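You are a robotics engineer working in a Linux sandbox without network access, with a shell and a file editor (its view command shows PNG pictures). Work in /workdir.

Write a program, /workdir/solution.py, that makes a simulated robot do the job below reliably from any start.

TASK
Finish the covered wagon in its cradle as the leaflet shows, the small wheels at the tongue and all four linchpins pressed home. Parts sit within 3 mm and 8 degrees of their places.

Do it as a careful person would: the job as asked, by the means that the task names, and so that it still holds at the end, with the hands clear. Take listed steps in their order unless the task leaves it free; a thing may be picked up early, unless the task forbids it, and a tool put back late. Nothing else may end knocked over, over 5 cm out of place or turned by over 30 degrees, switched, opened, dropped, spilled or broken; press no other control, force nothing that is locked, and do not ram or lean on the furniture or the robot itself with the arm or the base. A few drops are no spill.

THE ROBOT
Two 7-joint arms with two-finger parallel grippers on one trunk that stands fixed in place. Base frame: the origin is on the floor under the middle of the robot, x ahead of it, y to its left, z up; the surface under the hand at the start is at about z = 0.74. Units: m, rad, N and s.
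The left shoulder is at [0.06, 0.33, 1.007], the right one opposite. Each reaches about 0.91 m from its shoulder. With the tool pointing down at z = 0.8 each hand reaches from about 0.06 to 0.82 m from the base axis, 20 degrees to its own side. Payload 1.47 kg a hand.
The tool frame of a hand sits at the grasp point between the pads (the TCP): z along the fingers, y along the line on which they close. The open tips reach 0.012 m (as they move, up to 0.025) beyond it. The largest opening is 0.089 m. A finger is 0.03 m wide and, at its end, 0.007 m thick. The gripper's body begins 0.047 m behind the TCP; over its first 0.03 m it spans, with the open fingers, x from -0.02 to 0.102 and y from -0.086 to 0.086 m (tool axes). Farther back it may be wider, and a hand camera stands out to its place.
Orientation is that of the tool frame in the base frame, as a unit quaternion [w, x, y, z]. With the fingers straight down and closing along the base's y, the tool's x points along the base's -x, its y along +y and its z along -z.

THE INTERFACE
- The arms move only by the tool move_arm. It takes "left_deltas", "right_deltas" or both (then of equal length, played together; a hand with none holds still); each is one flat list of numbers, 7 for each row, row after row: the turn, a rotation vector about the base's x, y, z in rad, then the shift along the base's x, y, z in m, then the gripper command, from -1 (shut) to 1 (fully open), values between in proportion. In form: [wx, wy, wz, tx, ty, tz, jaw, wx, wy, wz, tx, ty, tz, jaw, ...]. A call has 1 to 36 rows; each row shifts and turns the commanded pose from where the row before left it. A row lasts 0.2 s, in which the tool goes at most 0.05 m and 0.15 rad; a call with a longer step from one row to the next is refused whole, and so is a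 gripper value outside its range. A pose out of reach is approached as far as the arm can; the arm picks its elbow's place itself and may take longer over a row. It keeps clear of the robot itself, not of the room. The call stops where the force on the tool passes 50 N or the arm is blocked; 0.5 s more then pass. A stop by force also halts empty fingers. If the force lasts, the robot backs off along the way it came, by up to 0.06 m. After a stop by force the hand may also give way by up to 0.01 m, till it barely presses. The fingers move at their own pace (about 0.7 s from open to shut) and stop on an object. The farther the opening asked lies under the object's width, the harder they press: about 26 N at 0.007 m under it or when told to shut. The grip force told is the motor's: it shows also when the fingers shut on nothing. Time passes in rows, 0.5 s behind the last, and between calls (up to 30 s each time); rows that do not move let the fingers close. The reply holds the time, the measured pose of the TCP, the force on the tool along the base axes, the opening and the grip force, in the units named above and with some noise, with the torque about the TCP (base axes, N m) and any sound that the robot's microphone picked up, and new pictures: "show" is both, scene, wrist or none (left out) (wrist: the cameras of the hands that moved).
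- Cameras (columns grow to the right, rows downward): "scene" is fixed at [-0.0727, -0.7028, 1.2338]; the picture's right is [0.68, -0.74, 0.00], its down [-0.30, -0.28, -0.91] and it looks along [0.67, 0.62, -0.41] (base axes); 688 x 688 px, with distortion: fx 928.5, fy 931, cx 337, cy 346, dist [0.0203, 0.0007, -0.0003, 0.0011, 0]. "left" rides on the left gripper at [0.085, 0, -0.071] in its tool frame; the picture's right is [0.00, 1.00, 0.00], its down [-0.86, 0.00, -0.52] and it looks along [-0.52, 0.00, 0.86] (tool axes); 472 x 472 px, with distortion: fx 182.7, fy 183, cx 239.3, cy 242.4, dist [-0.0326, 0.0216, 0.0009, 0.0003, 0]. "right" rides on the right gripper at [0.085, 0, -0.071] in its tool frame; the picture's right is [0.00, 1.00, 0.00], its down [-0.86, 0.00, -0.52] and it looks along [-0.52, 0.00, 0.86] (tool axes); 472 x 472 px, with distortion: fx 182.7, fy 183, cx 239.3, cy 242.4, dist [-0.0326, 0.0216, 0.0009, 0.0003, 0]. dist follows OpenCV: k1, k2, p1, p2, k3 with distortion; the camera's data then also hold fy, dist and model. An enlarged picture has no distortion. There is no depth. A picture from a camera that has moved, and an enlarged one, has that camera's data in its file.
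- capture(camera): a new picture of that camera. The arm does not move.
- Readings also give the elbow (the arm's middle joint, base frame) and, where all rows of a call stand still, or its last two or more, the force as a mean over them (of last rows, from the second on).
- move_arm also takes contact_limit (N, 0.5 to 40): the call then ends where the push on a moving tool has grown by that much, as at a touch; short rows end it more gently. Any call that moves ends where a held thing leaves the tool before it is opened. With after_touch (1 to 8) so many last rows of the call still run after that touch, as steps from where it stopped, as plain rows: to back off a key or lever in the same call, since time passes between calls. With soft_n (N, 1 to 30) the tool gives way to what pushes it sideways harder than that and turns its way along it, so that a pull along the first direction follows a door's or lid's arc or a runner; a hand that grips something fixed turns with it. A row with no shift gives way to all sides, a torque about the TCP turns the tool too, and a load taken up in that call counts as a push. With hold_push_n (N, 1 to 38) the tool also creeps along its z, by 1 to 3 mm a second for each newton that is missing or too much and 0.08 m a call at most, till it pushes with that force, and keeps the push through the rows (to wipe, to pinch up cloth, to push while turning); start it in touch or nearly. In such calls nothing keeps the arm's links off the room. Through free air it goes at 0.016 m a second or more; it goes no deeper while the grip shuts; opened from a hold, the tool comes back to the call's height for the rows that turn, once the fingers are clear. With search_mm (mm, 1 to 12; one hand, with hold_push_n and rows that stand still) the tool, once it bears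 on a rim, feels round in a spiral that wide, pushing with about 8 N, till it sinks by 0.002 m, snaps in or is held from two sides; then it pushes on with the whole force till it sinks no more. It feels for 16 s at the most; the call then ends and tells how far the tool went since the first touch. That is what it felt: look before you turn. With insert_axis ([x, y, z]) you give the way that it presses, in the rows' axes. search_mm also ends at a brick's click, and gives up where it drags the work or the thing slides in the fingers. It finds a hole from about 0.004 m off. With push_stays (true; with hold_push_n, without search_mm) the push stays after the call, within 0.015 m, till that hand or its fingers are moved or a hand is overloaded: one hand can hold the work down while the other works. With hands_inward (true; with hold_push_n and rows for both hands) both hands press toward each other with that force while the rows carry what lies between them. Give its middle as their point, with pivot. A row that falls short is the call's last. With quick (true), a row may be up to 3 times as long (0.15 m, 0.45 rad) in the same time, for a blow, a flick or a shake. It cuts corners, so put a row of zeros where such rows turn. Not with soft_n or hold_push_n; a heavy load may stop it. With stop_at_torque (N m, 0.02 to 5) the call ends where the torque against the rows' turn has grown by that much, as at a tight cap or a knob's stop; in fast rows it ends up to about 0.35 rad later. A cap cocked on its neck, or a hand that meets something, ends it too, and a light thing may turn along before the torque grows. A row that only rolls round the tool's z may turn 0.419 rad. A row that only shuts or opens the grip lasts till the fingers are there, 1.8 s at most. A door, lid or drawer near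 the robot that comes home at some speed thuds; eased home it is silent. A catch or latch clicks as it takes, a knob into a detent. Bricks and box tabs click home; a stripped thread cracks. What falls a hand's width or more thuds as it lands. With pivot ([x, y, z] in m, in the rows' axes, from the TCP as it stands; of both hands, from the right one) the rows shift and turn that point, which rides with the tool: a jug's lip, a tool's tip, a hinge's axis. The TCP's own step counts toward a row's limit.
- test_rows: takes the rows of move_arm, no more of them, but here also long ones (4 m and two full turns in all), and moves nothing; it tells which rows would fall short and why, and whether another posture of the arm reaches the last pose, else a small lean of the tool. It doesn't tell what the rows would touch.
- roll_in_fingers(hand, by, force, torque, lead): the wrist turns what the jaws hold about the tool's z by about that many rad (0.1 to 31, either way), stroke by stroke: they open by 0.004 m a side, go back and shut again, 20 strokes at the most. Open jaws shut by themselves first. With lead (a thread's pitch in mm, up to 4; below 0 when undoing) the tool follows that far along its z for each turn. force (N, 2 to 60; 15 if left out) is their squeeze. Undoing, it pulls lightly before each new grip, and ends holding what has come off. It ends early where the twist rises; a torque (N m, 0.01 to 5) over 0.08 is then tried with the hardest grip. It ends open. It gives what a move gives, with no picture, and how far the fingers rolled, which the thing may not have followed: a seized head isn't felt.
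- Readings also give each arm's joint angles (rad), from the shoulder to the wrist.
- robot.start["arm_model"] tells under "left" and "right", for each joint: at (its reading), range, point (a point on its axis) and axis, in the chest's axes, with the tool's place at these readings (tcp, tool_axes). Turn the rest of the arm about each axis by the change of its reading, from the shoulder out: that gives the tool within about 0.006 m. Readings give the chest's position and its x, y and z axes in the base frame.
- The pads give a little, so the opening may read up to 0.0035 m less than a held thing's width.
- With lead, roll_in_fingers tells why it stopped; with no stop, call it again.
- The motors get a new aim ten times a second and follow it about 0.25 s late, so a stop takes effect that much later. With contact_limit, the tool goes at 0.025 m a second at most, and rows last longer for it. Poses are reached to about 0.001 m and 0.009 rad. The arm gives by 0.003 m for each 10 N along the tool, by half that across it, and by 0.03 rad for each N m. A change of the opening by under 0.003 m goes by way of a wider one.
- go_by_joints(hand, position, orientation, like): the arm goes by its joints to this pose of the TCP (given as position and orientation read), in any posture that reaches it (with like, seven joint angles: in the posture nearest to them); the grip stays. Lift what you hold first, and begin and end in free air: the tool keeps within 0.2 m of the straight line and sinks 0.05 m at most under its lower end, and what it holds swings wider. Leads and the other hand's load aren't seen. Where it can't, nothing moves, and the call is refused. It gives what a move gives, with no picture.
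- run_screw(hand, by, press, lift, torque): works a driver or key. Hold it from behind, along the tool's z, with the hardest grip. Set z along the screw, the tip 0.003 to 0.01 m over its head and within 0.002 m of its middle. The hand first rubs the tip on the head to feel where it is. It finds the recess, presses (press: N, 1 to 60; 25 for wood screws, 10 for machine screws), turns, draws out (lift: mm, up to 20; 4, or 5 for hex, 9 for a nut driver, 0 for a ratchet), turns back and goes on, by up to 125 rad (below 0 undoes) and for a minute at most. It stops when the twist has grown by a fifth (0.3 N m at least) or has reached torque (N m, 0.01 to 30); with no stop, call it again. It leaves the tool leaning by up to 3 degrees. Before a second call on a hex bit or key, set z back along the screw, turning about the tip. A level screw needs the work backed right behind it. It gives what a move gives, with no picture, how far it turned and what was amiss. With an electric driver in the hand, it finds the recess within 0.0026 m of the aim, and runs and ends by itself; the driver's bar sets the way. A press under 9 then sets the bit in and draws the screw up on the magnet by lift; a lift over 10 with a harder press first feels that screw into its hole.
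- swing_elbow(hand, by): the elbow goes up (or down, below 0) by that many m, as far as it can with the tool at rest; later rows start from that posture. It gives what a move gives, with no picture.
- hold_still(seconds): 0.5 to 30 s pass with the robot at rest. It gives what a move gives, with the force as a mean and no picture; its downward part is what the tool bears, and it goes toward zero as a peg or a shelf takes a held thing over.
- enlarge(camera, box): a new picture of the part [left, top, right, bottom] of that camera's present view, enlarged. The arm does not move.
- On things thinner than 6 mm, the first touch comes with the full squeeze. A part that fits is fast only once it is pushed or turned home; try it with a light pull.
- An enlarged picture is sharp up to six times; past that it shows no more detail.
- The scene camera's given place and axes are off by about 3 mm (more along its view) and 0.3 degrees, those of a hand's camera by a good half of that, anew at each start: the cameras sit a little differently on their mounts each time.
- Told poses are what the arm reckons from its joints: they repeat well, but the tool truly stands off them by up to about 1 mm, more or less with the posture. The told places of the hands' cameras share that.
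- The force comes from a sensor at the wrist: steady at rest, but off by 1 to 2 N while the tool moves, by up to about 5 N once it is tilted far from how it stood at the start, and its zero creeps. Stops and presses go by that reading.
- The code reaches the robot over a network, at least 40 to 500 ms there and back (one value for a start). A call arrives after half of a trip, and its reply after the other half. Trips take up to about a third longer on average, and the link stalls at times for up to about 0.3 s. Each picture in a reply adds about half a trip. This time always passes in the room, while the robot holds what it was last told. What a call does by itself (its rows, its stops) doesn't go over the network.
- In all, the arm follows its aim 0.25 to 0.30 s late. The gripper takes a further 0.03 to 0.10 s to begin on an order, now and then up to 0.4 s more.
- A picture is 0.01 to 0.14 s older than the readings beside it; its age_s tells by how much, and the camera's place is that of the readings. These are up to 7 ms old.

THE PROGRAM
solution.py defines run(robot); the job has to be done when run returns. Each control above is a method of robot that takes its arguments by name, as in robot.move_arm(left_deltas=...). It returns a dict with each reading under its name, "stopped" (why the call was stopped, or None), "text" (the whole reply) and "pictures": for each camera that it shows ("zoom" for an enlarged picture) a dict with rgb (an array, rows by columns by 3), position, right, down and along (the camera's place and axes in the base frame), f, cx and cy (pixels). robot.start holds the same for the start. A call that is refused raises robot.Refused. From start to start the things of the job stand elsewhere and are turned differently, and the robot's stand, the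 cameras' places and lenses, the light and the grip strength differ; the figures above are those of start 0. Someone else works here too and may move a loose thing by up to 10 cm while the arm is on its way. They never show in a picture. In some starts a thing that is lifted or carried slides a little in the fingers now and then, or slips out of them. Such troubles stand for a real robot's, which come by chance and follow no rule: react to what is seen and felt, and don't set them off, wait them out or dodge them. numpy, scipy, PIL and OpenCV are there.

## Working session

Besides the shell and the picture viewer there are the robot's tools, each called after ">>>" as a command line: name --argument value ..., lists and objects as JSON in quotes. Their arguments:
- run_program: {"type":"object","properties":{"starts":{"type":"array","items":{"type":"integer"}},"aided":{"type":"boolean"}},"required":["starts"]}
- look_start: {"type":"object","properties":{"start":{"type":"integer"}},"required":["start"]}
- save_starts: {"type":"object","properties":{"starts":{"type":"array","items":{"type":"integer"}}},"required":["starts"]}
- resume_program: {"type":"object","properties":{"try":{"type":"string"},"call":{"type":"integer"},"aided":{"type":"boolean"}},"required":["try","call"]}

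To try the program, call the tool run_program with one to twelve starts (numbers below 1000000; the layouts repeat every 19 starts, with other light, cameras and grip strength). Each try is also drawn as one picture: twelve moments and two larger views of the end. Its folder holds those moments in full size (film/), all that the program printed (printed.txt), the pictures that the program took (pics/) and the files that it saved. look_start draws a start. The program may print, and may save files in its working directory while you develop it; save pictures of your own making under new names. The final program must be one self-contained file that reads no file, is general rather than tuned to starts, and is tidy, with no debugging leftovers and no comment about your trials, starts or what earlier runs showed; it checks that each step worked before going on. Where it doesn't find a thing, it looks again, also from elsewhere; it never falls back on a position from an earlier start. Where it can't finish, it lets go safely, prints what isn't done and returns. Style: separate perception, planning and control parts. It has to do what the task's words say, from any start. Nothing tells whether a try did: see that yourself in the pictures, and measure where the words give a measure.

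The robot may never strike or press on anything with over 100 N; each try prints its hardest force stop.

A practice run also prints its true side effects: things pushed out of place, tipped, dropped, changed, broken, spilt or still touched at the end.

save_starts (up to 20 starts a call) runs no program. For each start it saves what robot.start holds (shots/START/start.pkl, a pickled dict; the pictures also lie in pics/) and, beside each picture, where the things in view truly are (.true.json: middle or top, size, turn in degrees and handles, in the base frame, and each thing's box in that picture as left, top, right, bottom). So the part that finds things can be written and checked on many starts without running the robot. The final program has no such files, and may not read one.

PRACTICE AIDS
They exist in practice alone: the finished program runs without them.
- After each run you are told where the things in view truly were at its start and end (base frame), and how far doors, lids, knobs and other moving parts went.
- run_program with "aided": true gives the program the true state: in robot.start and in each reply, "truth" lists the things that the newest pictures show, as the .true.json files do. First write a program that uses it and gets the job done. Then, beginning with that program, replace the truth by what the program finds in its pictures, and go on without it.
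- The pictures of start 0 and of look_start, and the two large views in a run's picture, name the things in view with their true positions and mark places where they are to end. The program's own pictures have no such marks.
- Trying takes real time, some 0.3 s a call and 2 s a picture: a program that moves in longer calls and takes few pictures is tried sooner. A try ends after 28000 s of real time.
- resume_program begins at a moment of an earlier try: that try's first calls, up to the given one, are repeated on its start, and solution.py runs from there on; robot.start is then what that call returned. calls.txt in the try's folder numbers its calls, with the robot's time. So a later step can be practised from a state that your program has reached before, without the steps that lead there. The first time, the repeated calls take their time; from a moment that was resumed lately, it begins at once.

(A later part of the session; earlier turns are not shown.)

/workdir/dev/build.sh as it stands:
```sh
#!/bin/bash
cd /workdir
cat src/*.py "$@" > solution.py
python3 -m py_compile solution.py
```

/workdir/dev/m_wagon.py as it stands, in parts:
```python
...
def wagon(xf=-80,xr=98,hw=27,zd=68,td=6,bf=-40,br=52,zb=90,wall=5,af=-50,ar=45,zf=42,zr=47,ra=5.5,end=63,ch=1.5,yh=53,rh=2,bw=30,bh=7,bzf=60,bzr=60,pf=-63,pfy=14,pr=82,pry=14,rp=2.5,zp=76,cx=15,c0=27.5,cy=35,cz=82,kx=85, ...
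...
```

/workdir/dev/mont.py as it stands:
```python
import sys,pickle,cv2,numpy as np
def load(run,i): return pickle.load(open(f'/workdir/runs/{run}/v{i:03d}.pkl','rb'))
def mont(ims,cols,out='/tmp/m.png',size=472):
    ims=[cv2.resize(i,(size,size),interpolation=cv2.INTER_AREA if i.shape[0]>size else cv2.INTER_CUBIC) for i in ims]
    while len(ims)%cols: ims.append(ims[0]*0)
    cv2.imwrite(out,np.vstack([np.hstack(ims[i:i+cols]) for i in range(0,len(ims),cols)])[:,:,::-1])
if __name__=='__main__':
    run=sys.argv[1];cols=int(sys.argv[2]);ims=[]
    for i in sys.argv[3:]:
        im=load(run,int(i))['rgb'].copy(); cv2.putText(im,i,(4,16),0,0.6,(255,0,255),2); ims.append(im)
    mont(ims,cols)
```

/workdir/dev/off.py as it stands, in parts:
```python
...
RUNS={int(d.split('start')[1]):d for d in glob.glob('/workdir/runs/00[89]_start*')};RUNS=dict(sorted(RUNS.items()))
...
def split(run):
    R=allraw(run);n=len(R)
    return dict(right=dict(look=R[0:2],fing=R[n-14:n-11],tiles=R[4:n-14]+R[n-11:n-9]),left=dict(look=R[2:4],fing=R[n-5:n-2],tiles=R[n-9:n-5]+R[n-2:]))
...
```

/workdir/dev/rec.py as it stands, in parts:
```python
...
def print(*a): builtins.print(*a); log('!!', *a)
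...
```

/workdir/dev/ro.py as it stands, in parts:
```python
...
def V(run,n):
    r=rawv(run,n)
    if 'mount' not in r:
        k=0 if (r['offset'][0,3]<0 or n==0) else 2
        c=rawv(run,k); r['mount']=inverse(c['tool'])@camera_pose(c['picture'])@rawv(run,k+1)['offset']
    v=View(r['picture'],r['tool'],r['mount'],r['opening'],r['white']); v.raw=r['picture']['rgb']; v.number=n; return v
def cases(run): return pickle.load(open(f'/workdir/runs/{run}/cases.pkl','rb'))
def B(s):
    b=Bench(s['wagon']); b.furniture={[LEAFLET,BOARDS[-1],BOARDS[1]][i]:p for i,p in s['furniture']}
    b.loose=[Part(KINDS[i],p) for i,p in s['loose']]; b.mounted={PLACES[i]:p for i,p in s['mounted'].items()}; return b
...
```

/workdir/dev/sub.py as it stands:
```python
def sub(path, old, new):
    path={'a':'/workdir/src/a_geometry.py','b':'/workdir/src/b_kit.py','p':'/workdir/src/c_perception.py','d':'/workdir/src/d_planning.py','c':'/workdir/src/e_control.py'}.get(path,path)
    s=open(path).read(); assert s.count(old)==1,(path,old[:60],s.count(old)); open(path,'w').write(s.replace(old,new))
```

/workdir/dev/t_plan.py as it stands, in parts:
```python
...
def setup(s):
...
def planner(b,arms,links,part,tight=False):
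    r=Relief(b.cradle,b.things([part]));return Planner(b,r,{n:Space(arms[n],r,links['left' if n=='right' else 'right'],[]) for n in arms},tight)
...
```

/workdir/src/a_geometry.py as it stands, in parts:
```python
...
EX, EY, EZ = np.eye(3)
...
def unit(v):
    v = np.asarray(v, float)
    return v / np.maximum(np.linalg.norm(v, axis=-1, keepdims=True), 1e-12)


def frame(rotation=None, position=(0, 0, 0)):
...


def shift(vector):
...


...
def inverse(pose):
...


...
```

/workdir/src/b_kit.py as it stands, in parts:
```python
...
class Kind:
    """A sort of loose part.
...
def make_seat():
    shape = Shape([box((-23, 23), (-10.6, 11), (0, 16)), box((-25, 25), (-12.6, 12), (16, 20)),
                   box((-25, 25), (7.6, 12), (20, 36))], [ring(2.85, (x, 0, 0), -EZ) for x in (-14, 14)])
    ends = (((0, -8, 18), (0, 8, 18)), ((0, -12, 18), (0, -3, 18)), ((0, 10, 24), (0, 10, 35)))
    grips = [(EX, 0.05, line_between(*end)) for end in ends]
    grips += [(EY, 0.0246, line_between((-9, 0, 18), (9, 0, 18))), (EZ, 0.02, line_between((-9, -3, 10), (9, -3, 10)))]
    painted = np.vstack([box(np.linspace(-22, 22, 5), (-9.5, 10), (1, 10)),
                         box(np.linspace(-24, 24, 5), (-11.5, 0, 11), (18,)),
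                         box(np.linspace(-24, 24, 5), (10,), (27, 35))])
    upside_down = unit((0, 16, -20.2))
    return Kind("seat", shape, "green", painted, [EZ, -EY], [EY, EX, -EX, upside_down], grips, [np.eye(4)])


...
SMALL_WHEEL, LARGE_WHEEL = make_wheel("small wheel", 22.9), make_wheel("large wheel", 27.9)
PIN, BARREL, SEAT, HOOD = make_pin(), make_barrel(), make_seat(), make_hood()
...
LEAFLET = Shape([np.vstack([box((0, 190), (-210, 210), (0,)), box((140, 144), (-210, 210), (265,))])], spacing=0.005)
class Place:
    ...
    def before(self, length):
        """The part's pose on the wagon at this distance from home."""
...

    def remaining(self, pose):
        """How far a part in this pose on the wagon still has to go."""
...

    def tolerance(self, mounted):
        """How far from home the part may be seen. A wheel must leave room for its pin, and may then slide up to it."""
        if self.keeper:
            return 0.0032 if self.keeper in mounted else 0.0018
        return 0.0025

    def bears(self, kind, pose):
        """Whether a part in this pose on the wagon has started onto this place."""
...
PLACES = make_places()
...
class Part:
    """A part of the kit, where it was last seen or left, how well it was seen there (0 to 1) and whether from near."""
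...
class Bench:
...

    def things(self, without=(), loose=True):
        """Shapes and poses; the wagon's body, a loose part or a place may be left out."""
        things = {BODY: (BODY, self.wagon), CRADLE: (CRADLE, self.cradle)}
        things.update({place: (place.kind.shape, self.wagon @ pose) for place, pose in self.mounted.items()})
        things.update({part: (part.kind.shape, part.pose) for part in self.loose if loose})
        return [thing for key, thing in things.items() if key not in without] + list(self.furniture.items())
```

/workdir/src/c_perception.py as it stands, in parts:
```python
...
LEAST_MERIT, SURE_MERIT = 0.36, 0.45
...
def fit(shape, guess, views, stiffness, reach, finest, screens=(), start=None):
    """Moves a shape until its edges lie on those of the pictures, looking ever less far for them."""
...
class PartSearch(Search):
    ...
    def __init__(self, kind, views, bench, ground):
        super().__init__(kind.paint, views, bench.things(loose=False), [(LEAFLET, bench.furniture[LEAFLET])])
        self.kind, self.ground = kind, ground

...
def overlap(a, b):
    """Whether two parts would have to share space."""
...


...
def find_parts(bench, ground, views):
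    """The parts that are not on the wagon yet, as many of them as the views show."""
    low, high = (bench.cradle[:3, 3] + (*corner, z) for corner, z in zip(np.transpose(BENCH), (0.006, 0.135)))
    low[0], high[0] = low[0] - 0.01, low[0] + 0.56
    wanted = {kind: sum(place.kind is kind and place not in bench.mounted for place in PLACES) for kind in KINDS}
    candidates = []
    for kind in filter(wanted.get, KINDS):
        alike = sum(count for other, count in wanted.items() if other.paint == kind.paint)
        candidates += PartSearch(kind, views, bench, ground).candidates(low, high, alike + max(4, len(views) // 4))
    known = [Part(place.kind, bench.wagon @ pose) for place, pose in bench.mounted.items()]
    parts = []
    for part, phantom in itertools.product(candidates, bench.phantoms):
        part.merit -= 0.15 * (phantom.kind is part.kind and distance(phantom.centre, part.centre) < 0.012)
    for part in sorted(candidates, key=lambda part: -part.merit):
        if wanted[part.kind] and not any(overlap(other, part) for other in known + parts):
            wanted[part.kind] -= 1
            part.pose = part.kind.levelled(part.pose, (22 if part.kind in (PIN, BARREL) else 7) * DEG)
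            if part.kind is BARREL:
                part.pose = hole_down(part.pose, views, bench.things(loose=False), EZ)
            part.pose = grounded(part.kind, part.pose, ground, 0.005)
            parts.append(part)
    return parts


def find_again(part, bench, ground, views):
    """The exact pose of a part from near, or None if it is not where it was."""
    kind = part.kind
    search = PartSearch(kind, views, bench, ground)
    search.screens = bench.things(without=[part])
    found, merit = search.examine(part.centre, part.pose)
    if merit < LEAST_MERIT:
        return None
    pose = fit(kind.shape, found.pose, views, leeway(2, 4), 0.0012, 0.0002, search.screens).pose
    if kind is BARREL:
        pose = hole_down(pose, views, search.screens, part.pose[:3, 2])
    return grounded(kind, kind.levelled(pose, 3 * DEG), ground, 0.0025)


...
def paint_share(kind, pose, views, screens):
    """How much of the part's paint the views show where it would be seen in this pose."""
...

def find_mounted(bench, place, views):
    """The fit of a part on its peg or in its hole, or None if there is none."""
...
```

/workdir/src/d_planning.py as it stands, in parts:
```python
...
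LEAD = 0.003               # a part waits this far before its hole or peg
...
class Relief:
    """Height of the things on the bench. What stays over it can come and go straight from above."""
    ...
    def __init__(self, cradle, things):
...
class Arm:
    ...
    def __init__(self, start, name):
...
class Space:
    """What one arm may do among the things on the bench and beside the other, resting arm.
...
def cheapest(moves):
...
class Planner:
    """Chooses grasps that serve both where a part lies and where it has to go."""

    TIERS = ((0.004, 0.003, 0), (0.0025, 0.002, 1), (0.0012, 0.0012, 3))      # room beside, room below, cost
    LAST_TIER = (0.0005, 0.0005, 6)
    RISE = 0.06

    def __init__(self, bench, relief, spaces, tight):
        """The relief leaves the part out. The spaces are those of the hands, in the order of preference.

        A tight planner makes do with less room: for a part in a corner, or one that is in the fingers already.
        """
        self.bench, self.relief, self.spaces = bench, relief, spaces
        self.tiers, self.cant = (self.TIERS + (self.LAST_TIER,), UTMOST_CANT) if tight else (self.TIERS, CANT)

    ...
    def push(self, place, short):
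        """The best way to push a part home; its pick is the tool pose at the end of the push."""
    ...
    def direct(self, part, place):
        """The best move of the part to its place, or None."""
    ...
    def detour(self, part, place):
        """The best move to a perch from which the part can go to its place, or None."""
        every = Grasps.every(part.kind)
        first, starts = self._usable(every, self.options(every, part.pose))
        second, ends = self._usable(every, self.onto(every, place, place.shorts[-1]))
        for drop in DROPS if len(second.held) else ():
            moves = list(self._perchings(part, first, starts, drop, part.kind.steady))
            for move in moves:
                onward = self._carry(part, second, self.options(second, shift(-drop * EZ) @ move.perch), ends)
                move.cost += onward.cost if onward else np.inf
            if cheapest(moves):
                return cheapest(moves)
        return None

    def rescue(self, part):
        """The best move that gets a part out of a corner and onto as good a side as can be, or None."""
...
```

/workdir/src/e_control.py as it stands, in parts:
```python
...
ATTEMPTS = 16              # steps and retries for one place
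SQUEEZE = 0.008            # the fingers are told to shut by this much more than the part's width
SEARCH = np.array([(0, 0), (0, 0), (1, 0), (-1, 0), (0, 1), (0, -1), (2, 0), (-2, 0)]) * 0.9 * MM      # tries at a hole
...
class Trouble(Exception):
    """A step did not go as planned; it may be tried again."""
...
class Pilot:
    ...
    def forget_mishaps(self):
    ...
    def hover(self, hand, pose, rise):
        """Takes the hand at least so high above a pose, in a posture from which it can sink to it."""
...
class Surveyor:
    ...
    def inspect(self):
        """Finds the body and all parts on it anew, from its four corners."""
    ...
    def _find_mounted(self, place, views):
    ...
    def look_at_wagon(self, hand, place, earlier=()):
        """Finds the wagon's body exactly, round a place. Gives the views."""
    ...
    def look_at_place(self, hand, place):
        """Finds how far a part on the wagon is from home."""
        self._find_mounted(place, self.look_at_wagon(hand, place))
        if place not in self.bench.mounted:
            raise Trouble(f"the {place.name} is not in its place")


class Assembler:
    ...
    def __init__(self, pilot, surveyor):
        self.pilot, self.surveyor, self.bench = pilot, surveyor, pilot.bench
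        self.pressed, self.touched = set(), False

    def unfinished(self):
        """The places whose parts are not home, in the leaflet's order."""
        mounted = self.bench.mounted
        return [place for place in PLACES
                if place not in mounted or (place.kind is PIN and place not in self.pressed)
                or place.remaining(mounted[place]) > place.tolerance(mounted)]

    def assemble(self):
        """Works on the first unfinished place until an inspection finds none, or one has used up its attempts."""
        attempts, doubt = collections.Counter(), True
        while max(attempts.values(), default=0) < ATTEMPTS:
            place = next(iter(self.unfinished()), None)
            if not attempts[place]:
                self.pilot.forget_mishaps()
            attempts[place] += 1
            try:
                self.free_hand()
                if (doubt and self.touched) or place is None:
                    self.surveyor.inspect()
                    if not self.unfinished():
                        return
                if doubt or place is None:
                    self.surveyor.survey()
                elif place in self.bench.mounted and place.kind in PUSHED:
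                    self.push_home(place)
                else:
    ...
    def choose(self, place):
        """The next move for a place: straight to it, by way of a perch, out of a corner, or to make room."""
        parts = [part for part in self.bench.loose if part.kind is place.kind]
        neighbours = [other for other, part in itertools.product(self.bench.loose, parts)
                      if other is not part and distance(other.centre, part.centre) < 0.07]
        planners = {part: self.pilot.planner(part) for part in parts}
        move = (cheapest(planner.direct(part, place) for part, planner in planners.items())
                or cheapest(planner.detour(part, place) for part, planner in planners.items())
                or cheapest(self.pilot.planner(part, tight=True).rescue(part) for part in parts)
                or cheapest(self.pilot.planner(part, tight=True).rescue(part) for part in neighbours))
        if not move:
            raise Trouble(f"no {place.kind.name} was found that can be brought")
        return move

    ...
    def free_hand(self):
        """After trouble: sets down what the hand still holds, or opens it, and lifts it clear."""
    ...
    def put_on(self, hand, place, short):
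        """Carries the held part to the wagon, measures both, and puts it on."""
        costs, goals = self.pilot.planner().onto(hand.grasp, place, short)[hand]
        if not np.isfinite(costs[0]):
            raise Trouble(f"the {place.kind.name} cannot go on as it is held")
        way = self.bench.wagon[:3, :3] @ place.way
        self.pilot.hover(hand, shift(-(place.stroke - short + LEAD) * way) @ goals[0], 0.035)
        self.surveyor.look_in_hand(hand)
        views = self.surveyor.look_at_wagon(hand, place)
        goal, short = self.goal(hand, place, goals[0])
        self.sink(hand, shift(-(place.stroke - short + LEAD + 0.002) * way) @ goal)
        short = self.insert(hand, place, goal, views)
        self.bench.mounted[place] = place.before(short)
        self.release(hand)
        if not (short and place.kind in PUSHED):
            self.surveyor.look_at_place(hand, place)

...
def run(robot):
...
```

```bash
cd /workdir/dev; cat rec.py ro.py t_surv.py lg.sh drop.py plan1.py; ls ../runs
```

```text
# ---- development only: records every view and logs the steps ----
import pickle, time, inspect, traceback, builtins
np.set_printoptions(precision=1, suppress=True, linewidth=200, floatmode='fixed')
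_log = open('log.txt', 'w', buffering=1); _t0 = time.time(); _G = dict(n=0, calls=0, truth={})
def log(*a): builtins.print(*a, file=_log)
def print(*a): builtins.print(*a); log('!!', *a)
def _d6(a, b, c=np.zeros(3), R=np.eye(3)):
    return str(R.T @ (apply(a, c) - apply(b, c)) * 1000) + str(R.T @ rotation_between(b, a) / DEG)
def _desc(T): return f"lean{angle(-T[:3,2],EZ)/DEG*np.sign(T[2,0]+1e-9):.0f} cant{np.arcsin(T[2,1])/DEG:.0f} cam{np.arctan2(T[1,0],T[0,0])/DEG:.0f}"
_view_init = View.__init__
def _recording(self, picture, tool, mount, opening, white):
    self.number = _G['n']; _G['n'] += 1
    pickle.dump(dict(picture=picture, mount=mount, tool=tool, opening=opening, white=white, by=[f.function for f in inspect.stack(0)[2:6]]), open(f"v{self.number:03d}.pkl", "wb"))
    _view_init(self, picture, tool, mount, opening, white)
View.__init__ = _recording
def _state(b):
    return dict(wagon=b.wagon, furniture=[([LEAFLET, BOARDS[-1], BOARDS[1]].index(s), p) for s, p in b.furniture.items()], loose=[(KINDS.index(p.kind), p.pose) for p in b.loose], mounted={PLACES.index(k): v for k, v in b.mounted.items()})
def _wrap(name, after, owner=None):
    f = getattr(owner, name) if owner else globals()[name]
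    def g(*a, **k):
        r = f(*a, **k); after(r, *a, **k); return r
    setattr(owner, name, g) if owner else globals().__setitem__(name, g)
_cases = []
def _case(**k): _cases.append(k); pickle.dump(_cases, open('cases.pkl', 'wb'))
def _ns(views): return [v.number for v in views]
def _rel(p): return (p - _G['bench'].cradle[:3, 3]) * 1000
def a(r, bench, ground, views):
    _case(f='parts', bench=_state(bench), views=_ns(views), out=[(KINDS.index(p.kind), p.pose) for p in r])
    log('PARTS', _ns(views)[0], _ns(views)[-1], *[f"{p.kind.name[:2]}{_rel(p.centre).round().astype(int)}t{angle(p.pose[:3,2],EZ)/DEG:.0f}" for p in r])
_wrap('find_parts', a)
def a(r, self, spot, *known): _G['merit'] = r[1]
_wrap('examine', a, PartSearch)
def a(r, part, bench, ground, views):
    _case(f='again', bench=_state(bench), part=bench.loose.index(part), views=_ns(views), out=r)
    log('  again', _ns(views), f"m{_G['merit']:.2f}", None if r is None else _d6(r, part.pose, part.kind.shape.middle) + f' low{(part.kind.lowest(r)-TABLE)*1e3:.1f} tw{part.kind.twist(r,part.pose)/DEG:.0f}')
_wrap('find_again', a)
def a(r, bench, views, screens=()):
    _case(f='body', bench=_state(bench), views=_ns(views), screens=[([k.shape for k in KINDS].index(s), p) for s, p in screens], out=r.pose)
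    log('  body', _ns(views), f's{r.support:.2f} L{r.length*1e3:.0f}', _d6(r.pose, _G['C'], 0.06 * EZ), f"#{_G['calls']}")
_wrap('find_body', a)
def a(r, bench, kind, held, view):
    T = view.gripper[1]; _case(f='held', bench=_state(bench), kind=KINDS.index(kind), held=held, views=[view.number], out=r.pose)
    log('  held', view.number, f's{r.support:.2f} L{r.length*1e3:.0f}', _d6(r.pose, T @ held, kind.shape.middle, T[:3, :3]))
_wrap('find_held', a)
def a(r, kind, pose, views, screens): _G['paint'] = r
_wrap('paint_share', a)
def a(r, bench, place, views):
    _case(f='mounted', bench=_state(bench), place=PLACES.index(place), views=_ns(views), out=r and r.pose)
    if r: log('  mounted', place.name, _ns(views)[0], f"s{r.support:.2f} p{_G['paint']:.2f} L{r.length*1e3:.0f}", _d6(r.pose, bench.wagon @ place.pose, place.kind.shape.middle))
    elif place in bench.mounted: log('  MISSING', place.name, _ns(views), _G.get('paint'))
_wrap('find_mounted', a)
def a(r, view): log('calib', view.number, f's{r[1]:.2f}', _d6(inverse(view.camera) @ view.gripper[1] @ r[0], np.eye(4)))
_wrap('camera_mount', a)
def a(r, self, hands, bench): _G['bench'] = bench; _G['C'] = bench.cradle; log('cradle', bench.cradle[:3, 3] * 1000)
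_wrap('__init__', a, Pilot)
def a(m, self, place):
    log(f"{place.name} [call {_G['calls']}, {time.time()-_t0:.0f}s] {m.hand.name} c{m.cost:.1f} short{m.short*1e3:.0f} {'PERCH ' if m.perch is not None else ''}{_desc(m.pick)} held", apply(m.grasp.held[0], m.part.kind.shape.middle) * 1000, 'at', _rel(m.part.centre))
_wrap('choose', a, Assembler)
_follow = Hand.follow
def follow(self, *poses, **k):
    try: _follow(self, *poses, **k)
    finally:
        f = inspect.currentframe().f_back
        if f.f_code.co_name in ('feed', 'push_home') and 'left' in f.f_locals and 'step' not in k:
            L = f.f_locals; F = self.force - L['zero']; p = -F @ L['way']
            _log.write(f" {(L['goal']-self.pose)[:3,3]@L['way']*1e3:.1f}:{p:.1f}/{np.linalg.norm(F+p*L['way']):.1f}" + (f"a{np.linalg.norm(L['astray'])*1e3:.1f}" if L.get('depth', 1) < 0.002 else '') + ('SNAP' if self.snapped else ''))
        elif self.snapped: log('  snap in', f.f_code.co_name)
Hand.follow = follow
def a(r, self, hand, place, goal, way, short): log('', r, _desc(goal), 'off', (hand.pose - goal)[:3, 3] * 1000)
_wrap('feed', a, Assembler)
_run = run
def run(robot):
    class Counting:
        def __getattr__(s, n):
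            v = getattr(robot, n)
            if n in ('start', 'Refused'): return v
            def g(**k):
                _G['calls'] += 1; t = time.time()
                try: r = v(**k)
                except robot.Refused as e:
                    log('  REFUSED', _G['calls'], n, str(e)[:150], np.round(k.get('like', 0), 2).tolist(), np.round(_G.get('j', {}).get(k.get('hand'), 0), 2).tolist()); raise
                if 'left_joint angles' in r: _G['j'] = {h: r[h + '_joint angles'] for h in ('left', 'right')}
                T = _G.setdefault('T', {}).setdefault(n, [0, 0, 0]); T[0] += 1; T[1] += time.time() - t
                if 'time_s' in r: T[2] += r['time_s'] - _G.get('sim', 0); _G['sim'] = r['time_s']
                
                if r.get('stopped'): log('  STOP', _G['calls'], n, r['stopped'])
                for line in r['text'].split('\n'):
                    if 'heard' in line and 'snap' not in line: log('  ', _G['calls'], line)
                return r
            return g
    try: _run(Counting())
    except BaseException: log(traceback.format_exc()); builtins.print(traceback.format_exc()[-400:])
    log('END', _G['calls'], round(time.time() - _t0), 'cpu', round(time.process_time()), {k: np.round(v).tolist() for k, v in _G['T'].items()})
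"""helpers on recorded runs (rec.py)"""
import sys,pickle,cv2,numpy as np,glob
src=''.join(open(f).read() for f in sorted(glob.glob('/workdir/src/*.py')))
exec(compile(src,'sol','exec'))
from mont import mont
np.set_printoptions(precision=2, suppress=True, linewidth=200)
def rawv(run,n): return pickle.load(open(f'/workdir/runs/{run}/v{n:03d}.pkl','rb'))
def V(run,n):
    r=rawv(run,n)
    if 'mount' not in r:
        k=0 if (r['offset'][0,3]<0 or n==0) else 2
        c=rawv(run,k); r['mount']=inverse(c['tool'])@camera_pose(c['picture'])@rawv(run,k+1)['offset']
    v=View(r['picture'],r['tool'],r['mount'],r['opening'],r['white']); v.raw=r['picture']['rgb']; v.number=n; return v
def cases(run): return pickle.load(open(f'/workdir/runs/{run}/cases.pkl','rb'))
def B(s):
    b=Bench(s['wagon']); b.furniture={[LEAFLET,BOARDS[-1],BOARDS[1]][i]:p for i,p in s['furniture']}
    b.loose=[Part(KINDS[i],p) for i,p in s['loose']]; b.mounted={PLACES[i]:p for i,p in s['mounted'].items()}; return b
def over(v,items,size=None,gain=1.0,screens=()):
    im=np.clip(v.raw.astype(float)*gain,0,255).astype(np.uint8).copy(); k=1
    if size: k=size/len(im); im=cv2.resize(im,(size,size),interpolation=cv2.INTER_CUBIC)
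    for shape,pose,col in items:
        e=Edges(shape,pose,v,screens,0)
        for p in e.pixels: cv2.circle(im,tuple(np.round(((p+0.5)*k-0.5)*16).astype(int)),14,col,-1,cv2.LINE_AA,4)
    cv2.putText(im,str(v.number),(4,22),0,0.8,(255,0,255),2)
    return im
def d6(a,b,c=np.zeros(3),R=np.eye(3)):
    return str(R.T @ (apply(a, c) - apply(b, c)) * 1000) + str(R.T @ rotation_between(b, a) / DEG)
from ro import *
import time
def job(a):
    run,i=a;c=cases(run)[i];b=B(c['bench']);vs=[V(run,n) for n in c['views']]
    ground=Relief(b.cradle,b.things(loose=False));got=[];orig=PartSearch.candidates
    def cand(self,low,high,count):
        res=[self.examine(s) for s in self.spots(low,high,self.kind.shape.radius,count,self.ground)]
        r=[(m,Part(self.kind,f.pose,m)) for f,m in res if f];got.extend((m,p,k) for k,(m,p) in enumerate(r));return [x[1] for x in r if x[0]>LEAST_MERIT]
    PartSearch.candidates=cand;t=time.time();parts=find_parts(b,ground,vs);PartSearch.candidates=orig
    o=f"{run[4:]} v{c['views'][0]}-{c['views'][-1]} n{len(parts)+len(b.mounted)} "
    for k in KINDS:
        T=[f'{m*100:.0f}'+(f'#{r}' if r>=sum(q.kind.paint==k.paint for q in parts) else '') for m,p,r in got if p.kind is k and p in parts];F=[m for m,p,r in got if p.kind is k and p not in parts and not any(overlap(q,p) for q in parts)]
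        if T or F: o+=f" {k.name[:2]} {','.join(T)}/{max(F,default=0)*100:.0f}"
    for p in parts:
        old=[P for k,P in c['out'] if KINDS[k] is p.kind and distance(p.kind.centre(P),p.centre)<0.005 and p.kind.twist(P,p.pose)<0.3]
        if not old: o+=f' NEW {p.kind.name[:2]}{((p.centre-b.cradle[:3,3])*1e3).round()}t{angle(p.pose[:3,2],EZ)/DEG:.0f}'
    return o+f' {time.time()-t:.0f}s'
if __name__=='__main__':
    from multiprocessing import Pool
    runs=sys.argv[1:] or sorted(d.split('/')[-1] for d in glob.glob('/workdir/runs/0*') if d.split('/')[-1]>='012')
    jobs=[(r,i) for r in runs for i in [i for i,c in enumerate(cases(r)) if c['f']=='parts'][:4 if '23' not in r else 2]]
    for o in Pool(2).imap(job,jobs): print(o,flush=True)
#!/bin/bash
# unusual lines of a run's log
for r in "$@"; do echo "== $r"; python3 - "$r" <<'P'
import sys,re
L=open(f'/workdir/runs/{sys.argv[1]}/log.txt').read().split('\n')
for l in L:
    show=any(k in l for k in ('!!','REFUSED','STOP','MISSING','False','PERCH','Traceback','Error','heard','END','DROP','None'))
    m=re.search(r'\] \w+ c([\d.]+)',l)
    if m and float(m[1])>5: show=True
    m=re.match(r'  held \d+ s([\d.]+) L\d+ \[([^\]]*)\]',l)
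    if m and (float(m[1])<0.22 or max(abs(float(x)) for x in m[2].split())>1.6): show=True
    m=re.match(r'  again .* m([\d.]+) \[([^\]]*)\]',l)
    if m and (float(m[1])<0.5 or max(abs(float(x)) for x in m[2].split())>4): show=True
    m=re.match(r'  body .* s([\d.]+)',l)
    if m and float(m[1])<0.35: show=True
    m=re.match(r'  mounted .* s([\d.]+) p([\d.]+)',l)
    if m and (float(m[1])<0.27 or float(m[2])<0.35): show=True
    if l.startswith('calib') and float(l.split()[2][1:])<0.7: show=True
    if show: print(l[:150 if 'False' in l or 'END' in l else 190])
print('snaps',sum('SNAP' in l for l in L))
P
done


# ---- development only: lets go of some parts on the way, to practise the recovery ----
_DROPS = {}
_put_on, _swing_to, _look_in = Assembler.put_on, Hand.swing_to, Surveyor.look_in_hand
def _drop(hand, where):
    _G['armed'] = None
    log('DROP', hand.part.kind.name, where, _rel(hand.part.kind.centre(hand.pose @ hand.grasp.held[0])))
    jaw = min(1, 2 * (hand.width + 0.012) / WIDEST - 1)
    hand.robot.move_arm(**{f"{hand.name}_deltas": [0, 0, 0, 0, 0, 0, jaw] * 4})
    hand.follow(rest=4)
def put_on(self, hand, place, short):
    if not _DROPS:
        key = round(float(hand.robot.start['left_position'][0]), 4)
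        _DROPS.update(_PLAN.get(key, _PLAN[None]), done=None)
    _G['armed'] = _DROPS.pop(place.name, None)
    if _G['armed'] == 'lift': _drop(hand, 'lift')
    return _put_on(self, hand, place, short)
def swing_to(self, joints, splits=2):
    if isinstance(_G.get('armed'), float) and self.grasp:
        _swing_to(self, self.joints + _G['armed'] * (joints - self.joints))
        _drop(self, 'mid')
    return _swing_to(self, joints, splits)
def look_in_hand(self, hand):
    if _G.get('armed'): _drop(hand, 'over')
    return _look_in(self, hand)
Assembler.put_on, Hand.swing_to, Surveyor.look_in_hand = put_on, swing_to, look_in_hand
_PLAN = {None: {},
 0.3454: {"left rear wheel": 0.35, "right rear linchpin": 0.35, "hood": 0.6},
 0.4211: {"right front wheel": 0.7, "right rear linchpin": 0.7, "seat": 'over'},
 0.3982: {"left front wheel": 'over', "right barrel": 0.85, "seat": 0.3}}
002_start0
003_start0
004_start0
005_start0
005_start12
005_start3
005_start4
006_start0
007_start0
008_start1
008_start6
008_start8
009_start0
009_start10
009_start11
009_start12
009_start13
009_start16
009_start17
009_start3
009_start4
009_start5
009_start7
009_start9
010_start5
011_start5
012_start9
013_start19
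013_start31
013_start32
014_start22
014_start23
014_start26
015_start25
015_start27
015_start42
016_start10
016_start11
016_start17
017_start1
017_start16
017_start2
```

```bash
cd /workdir/dev; python3 - <<'E'
from sub import sub
# tolerances
sub('b','''    def tolerance(self, mounted):
        """How far from home the part may be seen. A wheel must leave room for its pin, and may then slide up to it."""
        if self.keeper:
            return 0.0032 if self.keeper in mounted else 0.0018
        return 0.0025

''','''    def is_home(self, mounted):
        """Whether the part is on as far as it goes. A wheel must leave room for its pin, and may then slide up to it."""
        tolerance = 0.002 if self.kind is PIN else 0.0025
        if self.keeper:
            tolerance = 0.0032 if self.keeper.is_home(mounted) else 0.0018
        return self in mounted and self.remaining(mounted[self]) <= tolerance

''')
sub('b','''    upside_down = unit((0, 16, -20.2))
    return Kind("seat", shape, "green", painted, [EZ, -EY], [EY, EX, -EX, upside_down], grips, [np.eye(4)])
''','''    on_back, *shaky = unit([(0, -16, 1), (0, 16, 2), (16, 0, 2), (-16, 0, 2), (0, 16, -20.2)])
    return Kind("seat", shape, "green", painted, [EZ, on_back], shaky, grips, [np.eye(4)])
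''')
sub('b','''    def things(self, without=(), loose=True):''','''    def on_wagon(self):
        """The mounted parts, in the base frame."""
        return [Part(place.kind, self.wagon @ pose) for place, pose in self.mounted.items()]

    def things(self, without=(), loose=True):''')
sub('p','''        super().__init__(kind.paint, views, bench.things(loose=False), [(LEAFLET, bench.furniture[LEAFLET])])
''','''        covers = [(part.kind.shape, part.pose) for part in bench.on_wagon() if part.kind.paint == kind.paint]
        super().__init__(kind.paint, views, bench.things(loose=False), [(LEAFLET, bench.furniture[LEAFLET]), *covers])
''')
sub('p','''    known = [Part(place.kind, bench.wagon @ pose) for place, pose in bench.mounted.items()]
    parts = []
''','''    parts = []
''')
sub('p','''for other in known + parts):''','''for other in bench.on_wagon() + parts):''')
sub('p','''    if merit < LEAST_MERIT:
        return None
    pose = fit(''','''    if merit < LEAST_MERIT or any(overlap(other, Part(kind, found.pose)) for other in bench.on_wagon()):
        return None
    pose = fit(''')
sub('c','''        """Finds how far a part on the wagon is from home."""
        self._find_mounted(place, self.look_at_wagon(hand, place))
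        if place not in self.bench.mounted:
            raise Trouble(f"the {place.name} is not in its place")
''','''        """Finds how far a part on the wagon is from home, and likewise the wheel that it keeps on."""
        views = self.look_at_wagon(hand, place)
        for seen in [other for other in PLACES if place in (other, other.keeper)]:
            self._find_mounted(seen, views)
            if seen not in self.bench.mounted:
                raise Trouble(f"the {seen.name} is not in its place")
''')
sub('c','''        mounted = self.bench.mounted
        return [place for place in PLACES
                if place not in mounted or (place.kind is PIN and place not in self.pressed)
                or place.remaining(mounted[place]) > place.tolerance(mounted)]

    def assemble(self):
        """Works on the first unfinished place until an inspection finds none, or one has used up its attempts."""
        attempts, doubt = collections.Counter(), True
        while max(attempts.values(), default=0) < ATTEMPTS:
            place = next(iter(self.unfinished()), None)
            if not attempts[place]:
                self.pilot.forget_mishaps()
            attempts[place] += 1
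            try:
                self.free_hand()
                if (doubt and self.touched) or place is None:
                    self.surveyor.inspect()
                    if not self.unfinished():
                        return
''','''        return [place for place in PLACES
                if not place.is_home(self.bench.mounted) or (place.kind is PIN and place not in self.pressed)]

    def next_place(self):
        """The first unfinished place, or None. A part that is on, but has used up its attempts, stays as it is."""
        return next((place for place in self.unfinished()
                     if place not in self.bench.mounted or self.attempts[place] < ATTEMPTS), None)

    def assemble(self):
        """Works on place after place, until an inspection finds nothing more to do or a part cannot be put on."""
        doubt = True
        while self.attempts[place := self.next_place()] < ATTEMPTS:
            if not self.attempts[place]:
                self.pilot.forget_mishaps()
            self.attempts[place] += 1
            try:
                self.free_hand()
                if (doubt and self.touched) or place is None:
                    self.surveyor.inspect()
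                    if self.next_place() is None:
                        return
''')
sub('c','''        self.pressed, self.touched = set(), False
''','''        self.attempts, self.pressed, self.touched = collections.Counter(), set(), False
''')
sub('c','''        move = (cheapest(planner.direct(part, place) for part, planner in planners.items())
                or cheapest(planner.detour(part, place) for part, planner in planners.items())
                or cheapest(self.pilot.planner(part, tight=True).rescue(part) for part in parts)
''','''        move = cheapest(planner.direct(part, place) for part, planner in planners.items())
        if not move or move.cost > AWKWARD:
            move = cheapest([move, *(planner.detour(part, place) for part, planner in planners.items())])
        move = (move or cheapest(self.pilot.planner(part, tight=True).rescue(part) for part in parts)
''')
sub('c','''SQUEEZE = 0.008 ''','''AWKWARD = 8                # a direct move that costs more is weighed against a detour
SQUEEZE = 0.008 ''')
sub('d','''move.cost += onward.cost if onward else np.inf''','''move.cost += onward.cost + self.REGRASP if onward else np.inf''')
sub('d','''    RISE = 0.06
''','''    REGRASP = 3                # cost of setting a part down and taking it again
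    RISE = 0.06
''')
sub('c','''        way = self.bench.wagon[:3, :3] @ place.way
        self.pilot.hover(hand, shift(-(place.stroke - short + LEAD) * way) @ goals[0], 0.035)
''','''        self.pressed.discard(place)
        way = self.bench.wagon[:3, :3] @ place.way
        self.pilot.hover(hand, shift(-(place.stroke - short + LEAD) * way) @ goals[0], 0.035)
''')
E
python3 --version; cat t_plan.py t_push7.py t_case.py; ./build.sh; grep -h " c[0-9]*\.[0-9] " ../runs/01[2-7]*/log.txt | sed 's/.* \(left\|right\) c\([0-9.]*\) .*/\2/' | sort -n | awk '{a[NR]=$1} END{print NR, a[int(NR*0.5)], a[int(NR*0.8)], a[int(NR*0.9)], a[int(NR*0.95)], a[NR]}'
```

```text
Python 3.13.15
from off import *
def setup(s):
    run=RUNS[s];C=cradle(run);start=pickle.load(open(run+'/truth.pkl','rb'))['start']
    b=Bench(C);t=[t for t in truth(run) if 'leaflet' in t['name']][0];L=shift([*t['centre'][:2],TABLE])@turn(EZ*(t['yaw']+90)*DEG)@shift([-0.0965,0,0])
    b.furniture=dict(boards(run)+[(LEAFLET,L)])
    for t in truth(run):
        if t['name'] in NAMES:
            k=NAMES[t['name']];P=tpose(t)
            if 'wheel' not in k.name and t['tilt']>45:
                P=k.resting(-EZ if t['tilt']>150 else {PIN:EY,HOOD:EX,SEAT:-EY}[k],np.array([*t['centre'][:2],0.749 if t['foot_top_z'][0]>0.745 else 0.74]),t['yaw']*DEG)
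            b.loose.append(Part(k,k.levelled(P,0.1)))
    arms={n:Arm(start,n) for n in('right','left')};links={}
    for n,sd in(('right',-1),('left',1)):
        P=looking((0.32,0.33*sd,1.32),np.pi)[None];links[n]=arms[n].skeleton(arms[n].solve(P,arms[n].seeds(P,0))[0][0])
    return b,arms,links
def planner(b,arms,links,part,tight=False):
    r=Relief(b.cradle,b.things([part]));return Planner(b,r,{n:Space(arms[n],r,links['left' if n=='right' else 'right'],[]) for n in arms},tight)
def desc(T): 
    return f"lean{angle(-T[:3,2],EZ)/DEG*np.sign(T[2,0]+1e-9):.0f} cant{np.arcsin(T[2,1])/DEG:.0f} cam{np.arctan2(T[1,0],T[0,0])/DEG:.0f}"
def go(s,verbose=False,odd=None):
    b,arms,links=setup(s);o=f'{s}:'
    if odd: odd(b)
    for place in PLACES:
        t0=time.time();m=cheapest([planner(b,arms,links,p).direct(p,place) for p in b.loose if p.kind is place.kind]);tag=''
        if m is None:
            p=[p for p in b.loose if p.kind is place.kind][0];m=planner(b,arms,links,p).detour(p,place);tag='D'
            if m is None: o+=' NONE';b.loose.remove(p);continue
        if verbose:
            c,T=planner(b,arms,links,m.part).onto(m.grasp,place,m.short)[m.hand]
            k=place.kind;cc=apply(m.grasp.held[0],[g for g in k.grips if g[1]==m.grasp.widths[0]][0][2].mean(0))
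            print(place.name,m.hand,tag,round(m.cost,1),m.short,'side,depth',(np.array([cc[0],fingertip(m.grasp.widths[0])-cc[2]])*1000).round(1),'pick',desc(m.pick),'place',desc(T[0]),round(c[0],1),f'{time.time()-t0:.1f}s')
        o+=f' {tag}{m.hand[0]}{m.cost:.0f}';b.loose.remove(m.part)
        if len(place.shorts)>1 or m.short:
            q=planner(b,arms,links,None).push(place,place.shorts[-1]);o+=('s' if m.short and place.kind is PIN else '')+('!' if q is None else f'+{q.cost/2:.0f}')
            if verbose and q: print('   push',q.hand,desc(q.pick),(q.pick[:3,3]-(b.wagon@place.pose)[:3,3])*1000)
        b.mounted[place]=place.pose
    return o
if __name__=='__main__':
    if len(sys.argv)>1: go(int(sys.argv[1]),True)
    else:
        from multiprocessing import Pool
        for o in Pool(2).imap(go,list(RUNS)): print(o,flush=True)
from t_plan import *
b,arms,links=setup(7)
for p in PLACES[:5]: b.mounted[p]=p.pose
b.loose=[]
place=PLACES[5]
pl=planner(b,arms,links,None)
g=Grasps.pushing(place.kind)
pose=b.wagon@place.pose
entry=-b.wagon[:3,:3]@place.way*(0.019+LEAD)
for k in range(len(g.held)):
    for tw in place.kind.twins:
        T=pose@tw@inverse(g.held[k])
        if angle(-T[:3,2],EZ)<STEEPEST and abs(np.arcsin(T[2,1]))<32*DEG:
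            w=g.widths[k]
            print(k,desc(T),pl._crowding(T[None],w,0),pl._crowding(withdrawn(T[None],0.02),w,0),pl._crowding(shift(entry)@T[None],w,0),[s.postures(T[None],0.06)[1][0].round(1) for s in pl.spaces.values()])
# replan from a recorded survey: python3 t_case.py RUN LAYOUT
import sys
from t_plan import *
import ro
run,s=sys.argv[1],int(sys.argv[2])
c=[c for c in ro.cases(run) if c['f']=='parts'][-1]
_,arms,links=setup(s)
st=c['bench'];b=Bench(st['wagon']);b.furniture={[LEAFLET,BOARDS[-1],BOARDS[1]][i]:p for i,p in st['furniture']};b.mounted={PLACES[i]:p for i,p in st['mounted'].items()};b.loose=[Part(KINDS[i],p) for i,p in c['out']]
place=[p for p in PLACES if p not in b.mounted][0]
for p in b.loose:
    if p.kind is place.kind:
        P=planner(b,arms,links,p)
        for m in (P.direct(p,place),P.detour(p,place)):
            print(m and (m.hand,round(m.cost,1),desc(m.pick),m.short,m.perch is not None and m.perch[:3,3]))
240 2.4 4.5 8.5 11.3 19.9
```

```bash
cd /workdir/dev; export OMP_NUM_THREADS=1 OPENBLAS_NUM_THREADS=1; timeout 550 python3 t_surv.py 017_start1 017_start16 016_start11 016_start10; ./lg.sh 017_start1 | cut -c1-200
```

```text
start1 v4-20 n12  ho 76/31 se 70/-7 la 56,62/-3 sm 58,58/3 ba 50,69/10 li 65,74,59,52/10 19s
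start1 v37-52 n12  ho 74/32 se 67/7 la 78,53/3 sm 55#3/4 ba 68,48/1 li 71,53,70,73/28 19s
start1 v104-119 n12  ho 74/23 se 69/11 ba 51,64/10 li 68/2 NEW li[ 39. 216.  15.]t90 17s
start1 v147-162 n12  ho 76/30 se 67#3/-4 li 73/11 11s
start16 v4-19 n12  ho 69/28 se 74/19 la 61,57/-1 sm 58,56/2 ba 61,56/1 li 66,72,61,58/10 20s
start16 v26-41 n12  ho 73#2/22 se 73/35 la 54,53/1 sm 56,57/10 ba 69,63/2 li 63,67,71,69/26 22s
start16 v115-130 n12  ho 69/24 se 74#3/16 ba 65/27 13s
start16 v144-159 n12  ho 65/28 se 58/46 10s
start11 v4-19 n12  ho 54/21 se 80/18 la 58,55/-1 sm 53,57/2 ba 57,70/3 li 60,60,61,63/12 20s
start11 v34-49 n12  ho 54#1/25 se 71/4 la 79,48/9 sm 51/13 ba 53,63/3 li 57,71,64,66/12 21s
start11 v64-77 n12  ho 52/23 se 69/16 la 80/51 sm 52#2/13 ba 56,57/18 li 67,61,63,58/5 15s
start11 v132-147 n12  ho 60#4/28 se 79/18 ba 50,68/2 16s
start10 v4-20 n12  ho 79#1/33 se 68/-2 la 61,61/-1 sm 59,58/6 ba 71,65/1 li 76,61,72,59/11 18s
start10 v27-42 n12  ho 69/21 se 70#1/-11 la 51,58/42 sm 79,56/10 ba 71,72/32 li 76,73,72,57/5 21s
start10 v102-117 n12  ho 67/24 se 69/6 ba 71,39/29 li 74/-2 19s
start10 v102-133 n12  ho 74/27 se 63/2 ba 75,71/31 li 80/4 42s
== 017_start1
  held 25 s0.30 L460 [-0.1 -0.0 -4.6][0.2 0.0 0.1]
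 19.7:0.1/0.2a0.5 19.0:0.1/0.1a0.1 17.1:-0.0/0.1a0.5 16.0:0.3/0.3a0.1 15.0:0.4/0.9 13.4:-0.2/0.4 10.6:0.1/0.7 7.0:0.2/1.0 5.0:3.3/0.3 False lean1 cant
DROP large wheel mid [  29.1 -140.9   95.9]
!! left rear wheel: the large wheel slipped out of the fingers
right rear wheel [call 368, 871s] right c6.9 short14 lean60 cant-0 cam91 held [-12.0   0.0  18.6] at [  82.8 -109.0    7.0]
  REFUSED 385 go_by_joints it found no way there; nothing moved [0.73, 1.1, 0.0, 0.55, -0.41, 1.83, -0.9] [-0.01, -0.33, 0.01, 1.26, 0.0, 2.21, -0.01]
  held 93 s0.55 L66 [-0.8 -0.1  3.3][1.1 0.3 0.0]
DROP linchpin mid [ 49.4 195.5  86.1]
!! right rear linchpin: the linchpin slipped out of the fingers
  again [120, 121] m0.85 [  8.3   5.9 -14.0][ 0.0 -0.0 -0.5] low40.8 tw0
right rear linchpin [call 536, 1249s] right c9.9 short0 lean30 cant0 cam90 held [ 3.1  0.0 28.6] at [ 45.8 -53.3  54.3]
   542 heard: pop
  again [141, 142] m0.00 None
!! seat: the seat is not where it was seen
  MISSING left rear linchpin [143, 144, 145, 146] 0.0
left rear linchpin [call 698, 1605s] left c11.6 short0 PERCH lean0 cant0 cam14 held [-7.8  0.0 21.9] at [ 39.4 216.6  15.0]
left rear linchpin [call 717, 1661s] right c9.8 short0 lean60 cant0 cam90 held [-8.1  0.0 28.6] at [ -6.8 280.3  15.0]
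  body [176, 178] s0.29 L934 [-0.1  1.1  0.0][-0.0  0.1  0.3] #783
DROP hood mid [  22.3 -197.6  130.5]
!! hood: the hood slipped out of the fingers
hood [call 859, 1966s] right c3.9 short0 PERCH lean26 cant-21 cam160 held [-0.0 -0.0 11.8] at [  66.7 -117.8   28.1]
hood [call 880, 2020s] right c7.0 short0 PERCH lean45 cant0 cam-90 held [ 0.0 -0.0 11.8] at [ 119.1 -420.2   27.0]
  REFUSED 894 go_by_joints it found no way there; nothing moved [-0.16, -0.03, 0.0, 2.56, -1.16, 0.86, -0.82] [0.0, 0.71, -0.04, 1.56, -0.9, 1.06, 2.07]
  STOP 895 go_by_joints stopped (right hand): the held thing left the tool; the commanded pose is now the measured one
!! hood: the hood slipped out of the fingers
END 988 2203 cpu 226 {'go_by_joints': [140.0, 542.0, 660.0], 'move_arm': [607.0, 1152.0, 962.0], 'enlarge': [239.0, 269.0, 0.0]}
snaps 5
```

```bash
cd /workdir/dev; export OMP_NUM_THREADS=1 OPENBLAS_NUM_THREADS=1; cat > t_keep.py <<'E'
from ro import *
def job(run):
    o=run[4:]+':'
    for c in cases(run):
        if c['f']=='mounted' and PLACES[c['place']].kind is PIN and len(c['views'])==1:
            b=B(c['bench']);pin=PLACES[c['place']];w=[p for p in PLACES if p.keeper is pin][0];vs=[V(run,n) for n in c['views']]
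            f=find_mounted(b,w,vs)
            pr='X' if c['out'] is None else f"{pin.remaining(inverse(b.wagon)@c['out'])*1e3:.1f}"
            o+=f" [{pr}|"+('NONE' if f is None else f"{w.remaining(inverse(b.wagon)@f.pose)*1e3:.1f} s{f.support*100:.0f} p{paint_share(w.kind,f.pose,vs,b.things(without=[w]))*100:.0f}")+']'
            if len(o)>330: break
    return o
if __name__=='__main__':
    from multiprocessing import Pool
    runs=sorted(d.split('/')[-1] for d in glob.glob('/workdir/runs/0*') if d.split('/')[-1]>='012')
    for o in Pool(2).imap(job,runs): print(o,flush=True)
E
timeout 500 python3 t_keep.py
```

```text
start9: [0.8|1.8 s55 p74] [1.3|1.1 s46 p82] [0.5|0.9 s47 p71] [1.1|1.4 s62 p82]
start19: [0.2|1.1 s51 p74] [0.3|1.5 s45 p82] [0.3|0.6 s27 p58] [-0.5|2.0 s59 p66]
start31: [0.2|1.0 s48 p75] [0.1|0.2 s47 p56] [-0.0|0.9 s43 p57] [-0.0|2.0 s46 p69]
start32: [-0.3|1.9 s32 p67] [0.1|1.7 s45 p73] [-0.5|1.5 s42 p72] [-0.4|3.1 s70 p67]
start22: [-0.3|2.4 s49 p73] [-0.1|1.9 s47 p77] [-0.5|1.4 s49 p72] [0.4|1.3 s40 p75]
start23: [0.3|0.8 s47 p34] [0.2|2.0 s41 p78] [0.3|0.6 s45 p61] [0.3|1.2 s49 p83]
start26: [0.4|0.7 s50 p40] [-0.4|2.2 s58 p79] [-0.6|2.5 s62 p82] [7.9|0.3 s62 p52] [-0.1|0.8 s63 p49]
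start25: [0.3|1.5 s53 p75] [-0.3|1.6 s46 p85] [-0.1|1.4 s51 p67] [-0.3|2.3 s64 p65]
start27: [-0.4|1.4 s58 p80] [0.8|1.0 s57 p54] [-0.4|0.9 s50 p80] [0.1|1.1 s50 p86]
start42: [-0.4|2.5 s56 p74] [0.3|0.7 s51 p55] [-0.4|1.5 s52 p71] [0.2|0.6 s43 p58]
start10: [-0.6|1.2 s54 p75] [0.1|1.9 s44 p79] [-0.0|1.3 s44 p69] [0.3|0.6 s41 p61]
start11: [-0.5|1.5 s49 p76] [-0.1|1.3 s55 p76] [0.1|0.7 s45 p65] [-0.2|2.5 s48 p68]
start17: [0.2|0.4 s45 p40] [0.5|1.1 s39 p84] [-0.3|0.9 s46 p66] [-0.5|1.7 s68 p67]
start1: [-0.5|0.8 s48 p74] [-0.7|1.9 s54 p79] [-0.3|1.4 s50 p64] [-0.4|1.6 s72 p60] [-0.2|3.8 s65 p72]
start16: [0.4|0.1 s46 p43] [0.2|1.0 s46 p85] [0.1|1.1 s46 p67] [0.1|0.5 s53 p63]
start2: [0.6|0.4 s42 p45] [4.9|5.6 s51 p64] [4.9|4.8 s44 p63] [3.9|18.8 s26 p26] [3.7|12.4 s25 p41] [4.0|19.3 s24 p30] [4.0|19.3 s24 p30] [3.9|19.3 s25 p29] [4.0|12.7 s25 p40] [3.8|12.8 s27 p39] [3.9|5.0 s46 p62] [3.7|4.7 s43 p61] [3.7|19.1 s24 p29] [3.5|19.0 s25 p27] [3.3|19.4 s23 p29] [3.1|19.2 s23 p28] [3.3|19.5 s23 p28] [3.2|4.9 s45 p63]
```

```bash
cd /workdir/dev; export OMP_NUM_THREADS=1 OPENBLAS_NUM_THREADS=1; cat > t_push2.py <<'E'
from t_plan import *
def job(s):
    b,arms,links=setup(s);b.loose=[p for p in b.loose if p.kind not in (SMALL_WHEEL,LARGE_WHEEL,PIN)];o=f'{s}:'
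    for p in PLACES[:8]: b.mounted[p]=p.pose
    for w in [p for p in PLACES if p.keeper]:
        for ps in (0.005,0.007):
            b.mounted[w]=w.before(0.005);b.mounted[w.keeper]=w.keeper.before(ps)
            r=Relief(b.cradle,b.things([w]));P=Planner(b,r,{n:Space(arms[n],r,links['left' if n=='right' else 'right'],[]) for n in arms},False)
            m=P.push(w,0.005);o+=' NONE' if m is None else f' {m.hand[0]}{m.cost:.0f}w{m.grasp.widths[0]*1e3:.0f}'
        b.mounted[w]=w.pose;b.mounted[w.keeper]=w.keeper.pose
    return o
from multiprocessing import Pool
for o in Pool(2).imap(job,list(RUNS)): print(o,flush=True)
E
timeout 500 python3 t_push2.py
```

```text
0: r6w16 r6w16 r6w16 r6w16 r6w16 r6w16 l7w16 l7w16
1: r6w16 r6w16 r6w16 r6w16 r6w16 r6w16 l7w16 l7w16
3: r6w16 r6w16 r6w16 r6w16 r6w16 r6w16 r6w16 r6w16
4: r6w16 r6w16 r6w16 r6w16 r6w16 r6w16 r6w16 r6w16
5: r6w16 r6w16 r6w16 r6w16 r6w16 r6w16 r6w16 r6w16
6: r6w16 r6w16 r6w16 r6w16 r6w16 r6w16 l7w16 l7w16
7: r6w16 r6w16 r8w16 r8w16 r7w16 r7w16 NONE NONE
8: r6w16 r6w16 r7w16 r7w16 r6w16 r6w16 l8w16 l8w16
9: r6w16 r6w16 r6w16 r6w16 r6w16 r6w16 r6w16 r6w16
10: r6w16 r6w16 r6w16 r6w16 r6w16 r6w16 l7w16 l7w16
11: r6w16 r6w16 r6w16 r6w16 r6w16 r6w16 r6w16 r6w16
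12: r6w16 r6w16 r6w16 r6w16 r6w16 r6w16 l7w16 l7w16
13: r6w16 r6w16 r6w16 r6w16 r6w16 r6w16 r6w16 r6w16
16: r6w16 r6w16 r6w16 r6w16 r6w16 r6w16 r6w16 r6w16
17: r6w16 r6w16 r6w16 r6w16 r6w16 r6w16 l7w16 l7w16
```

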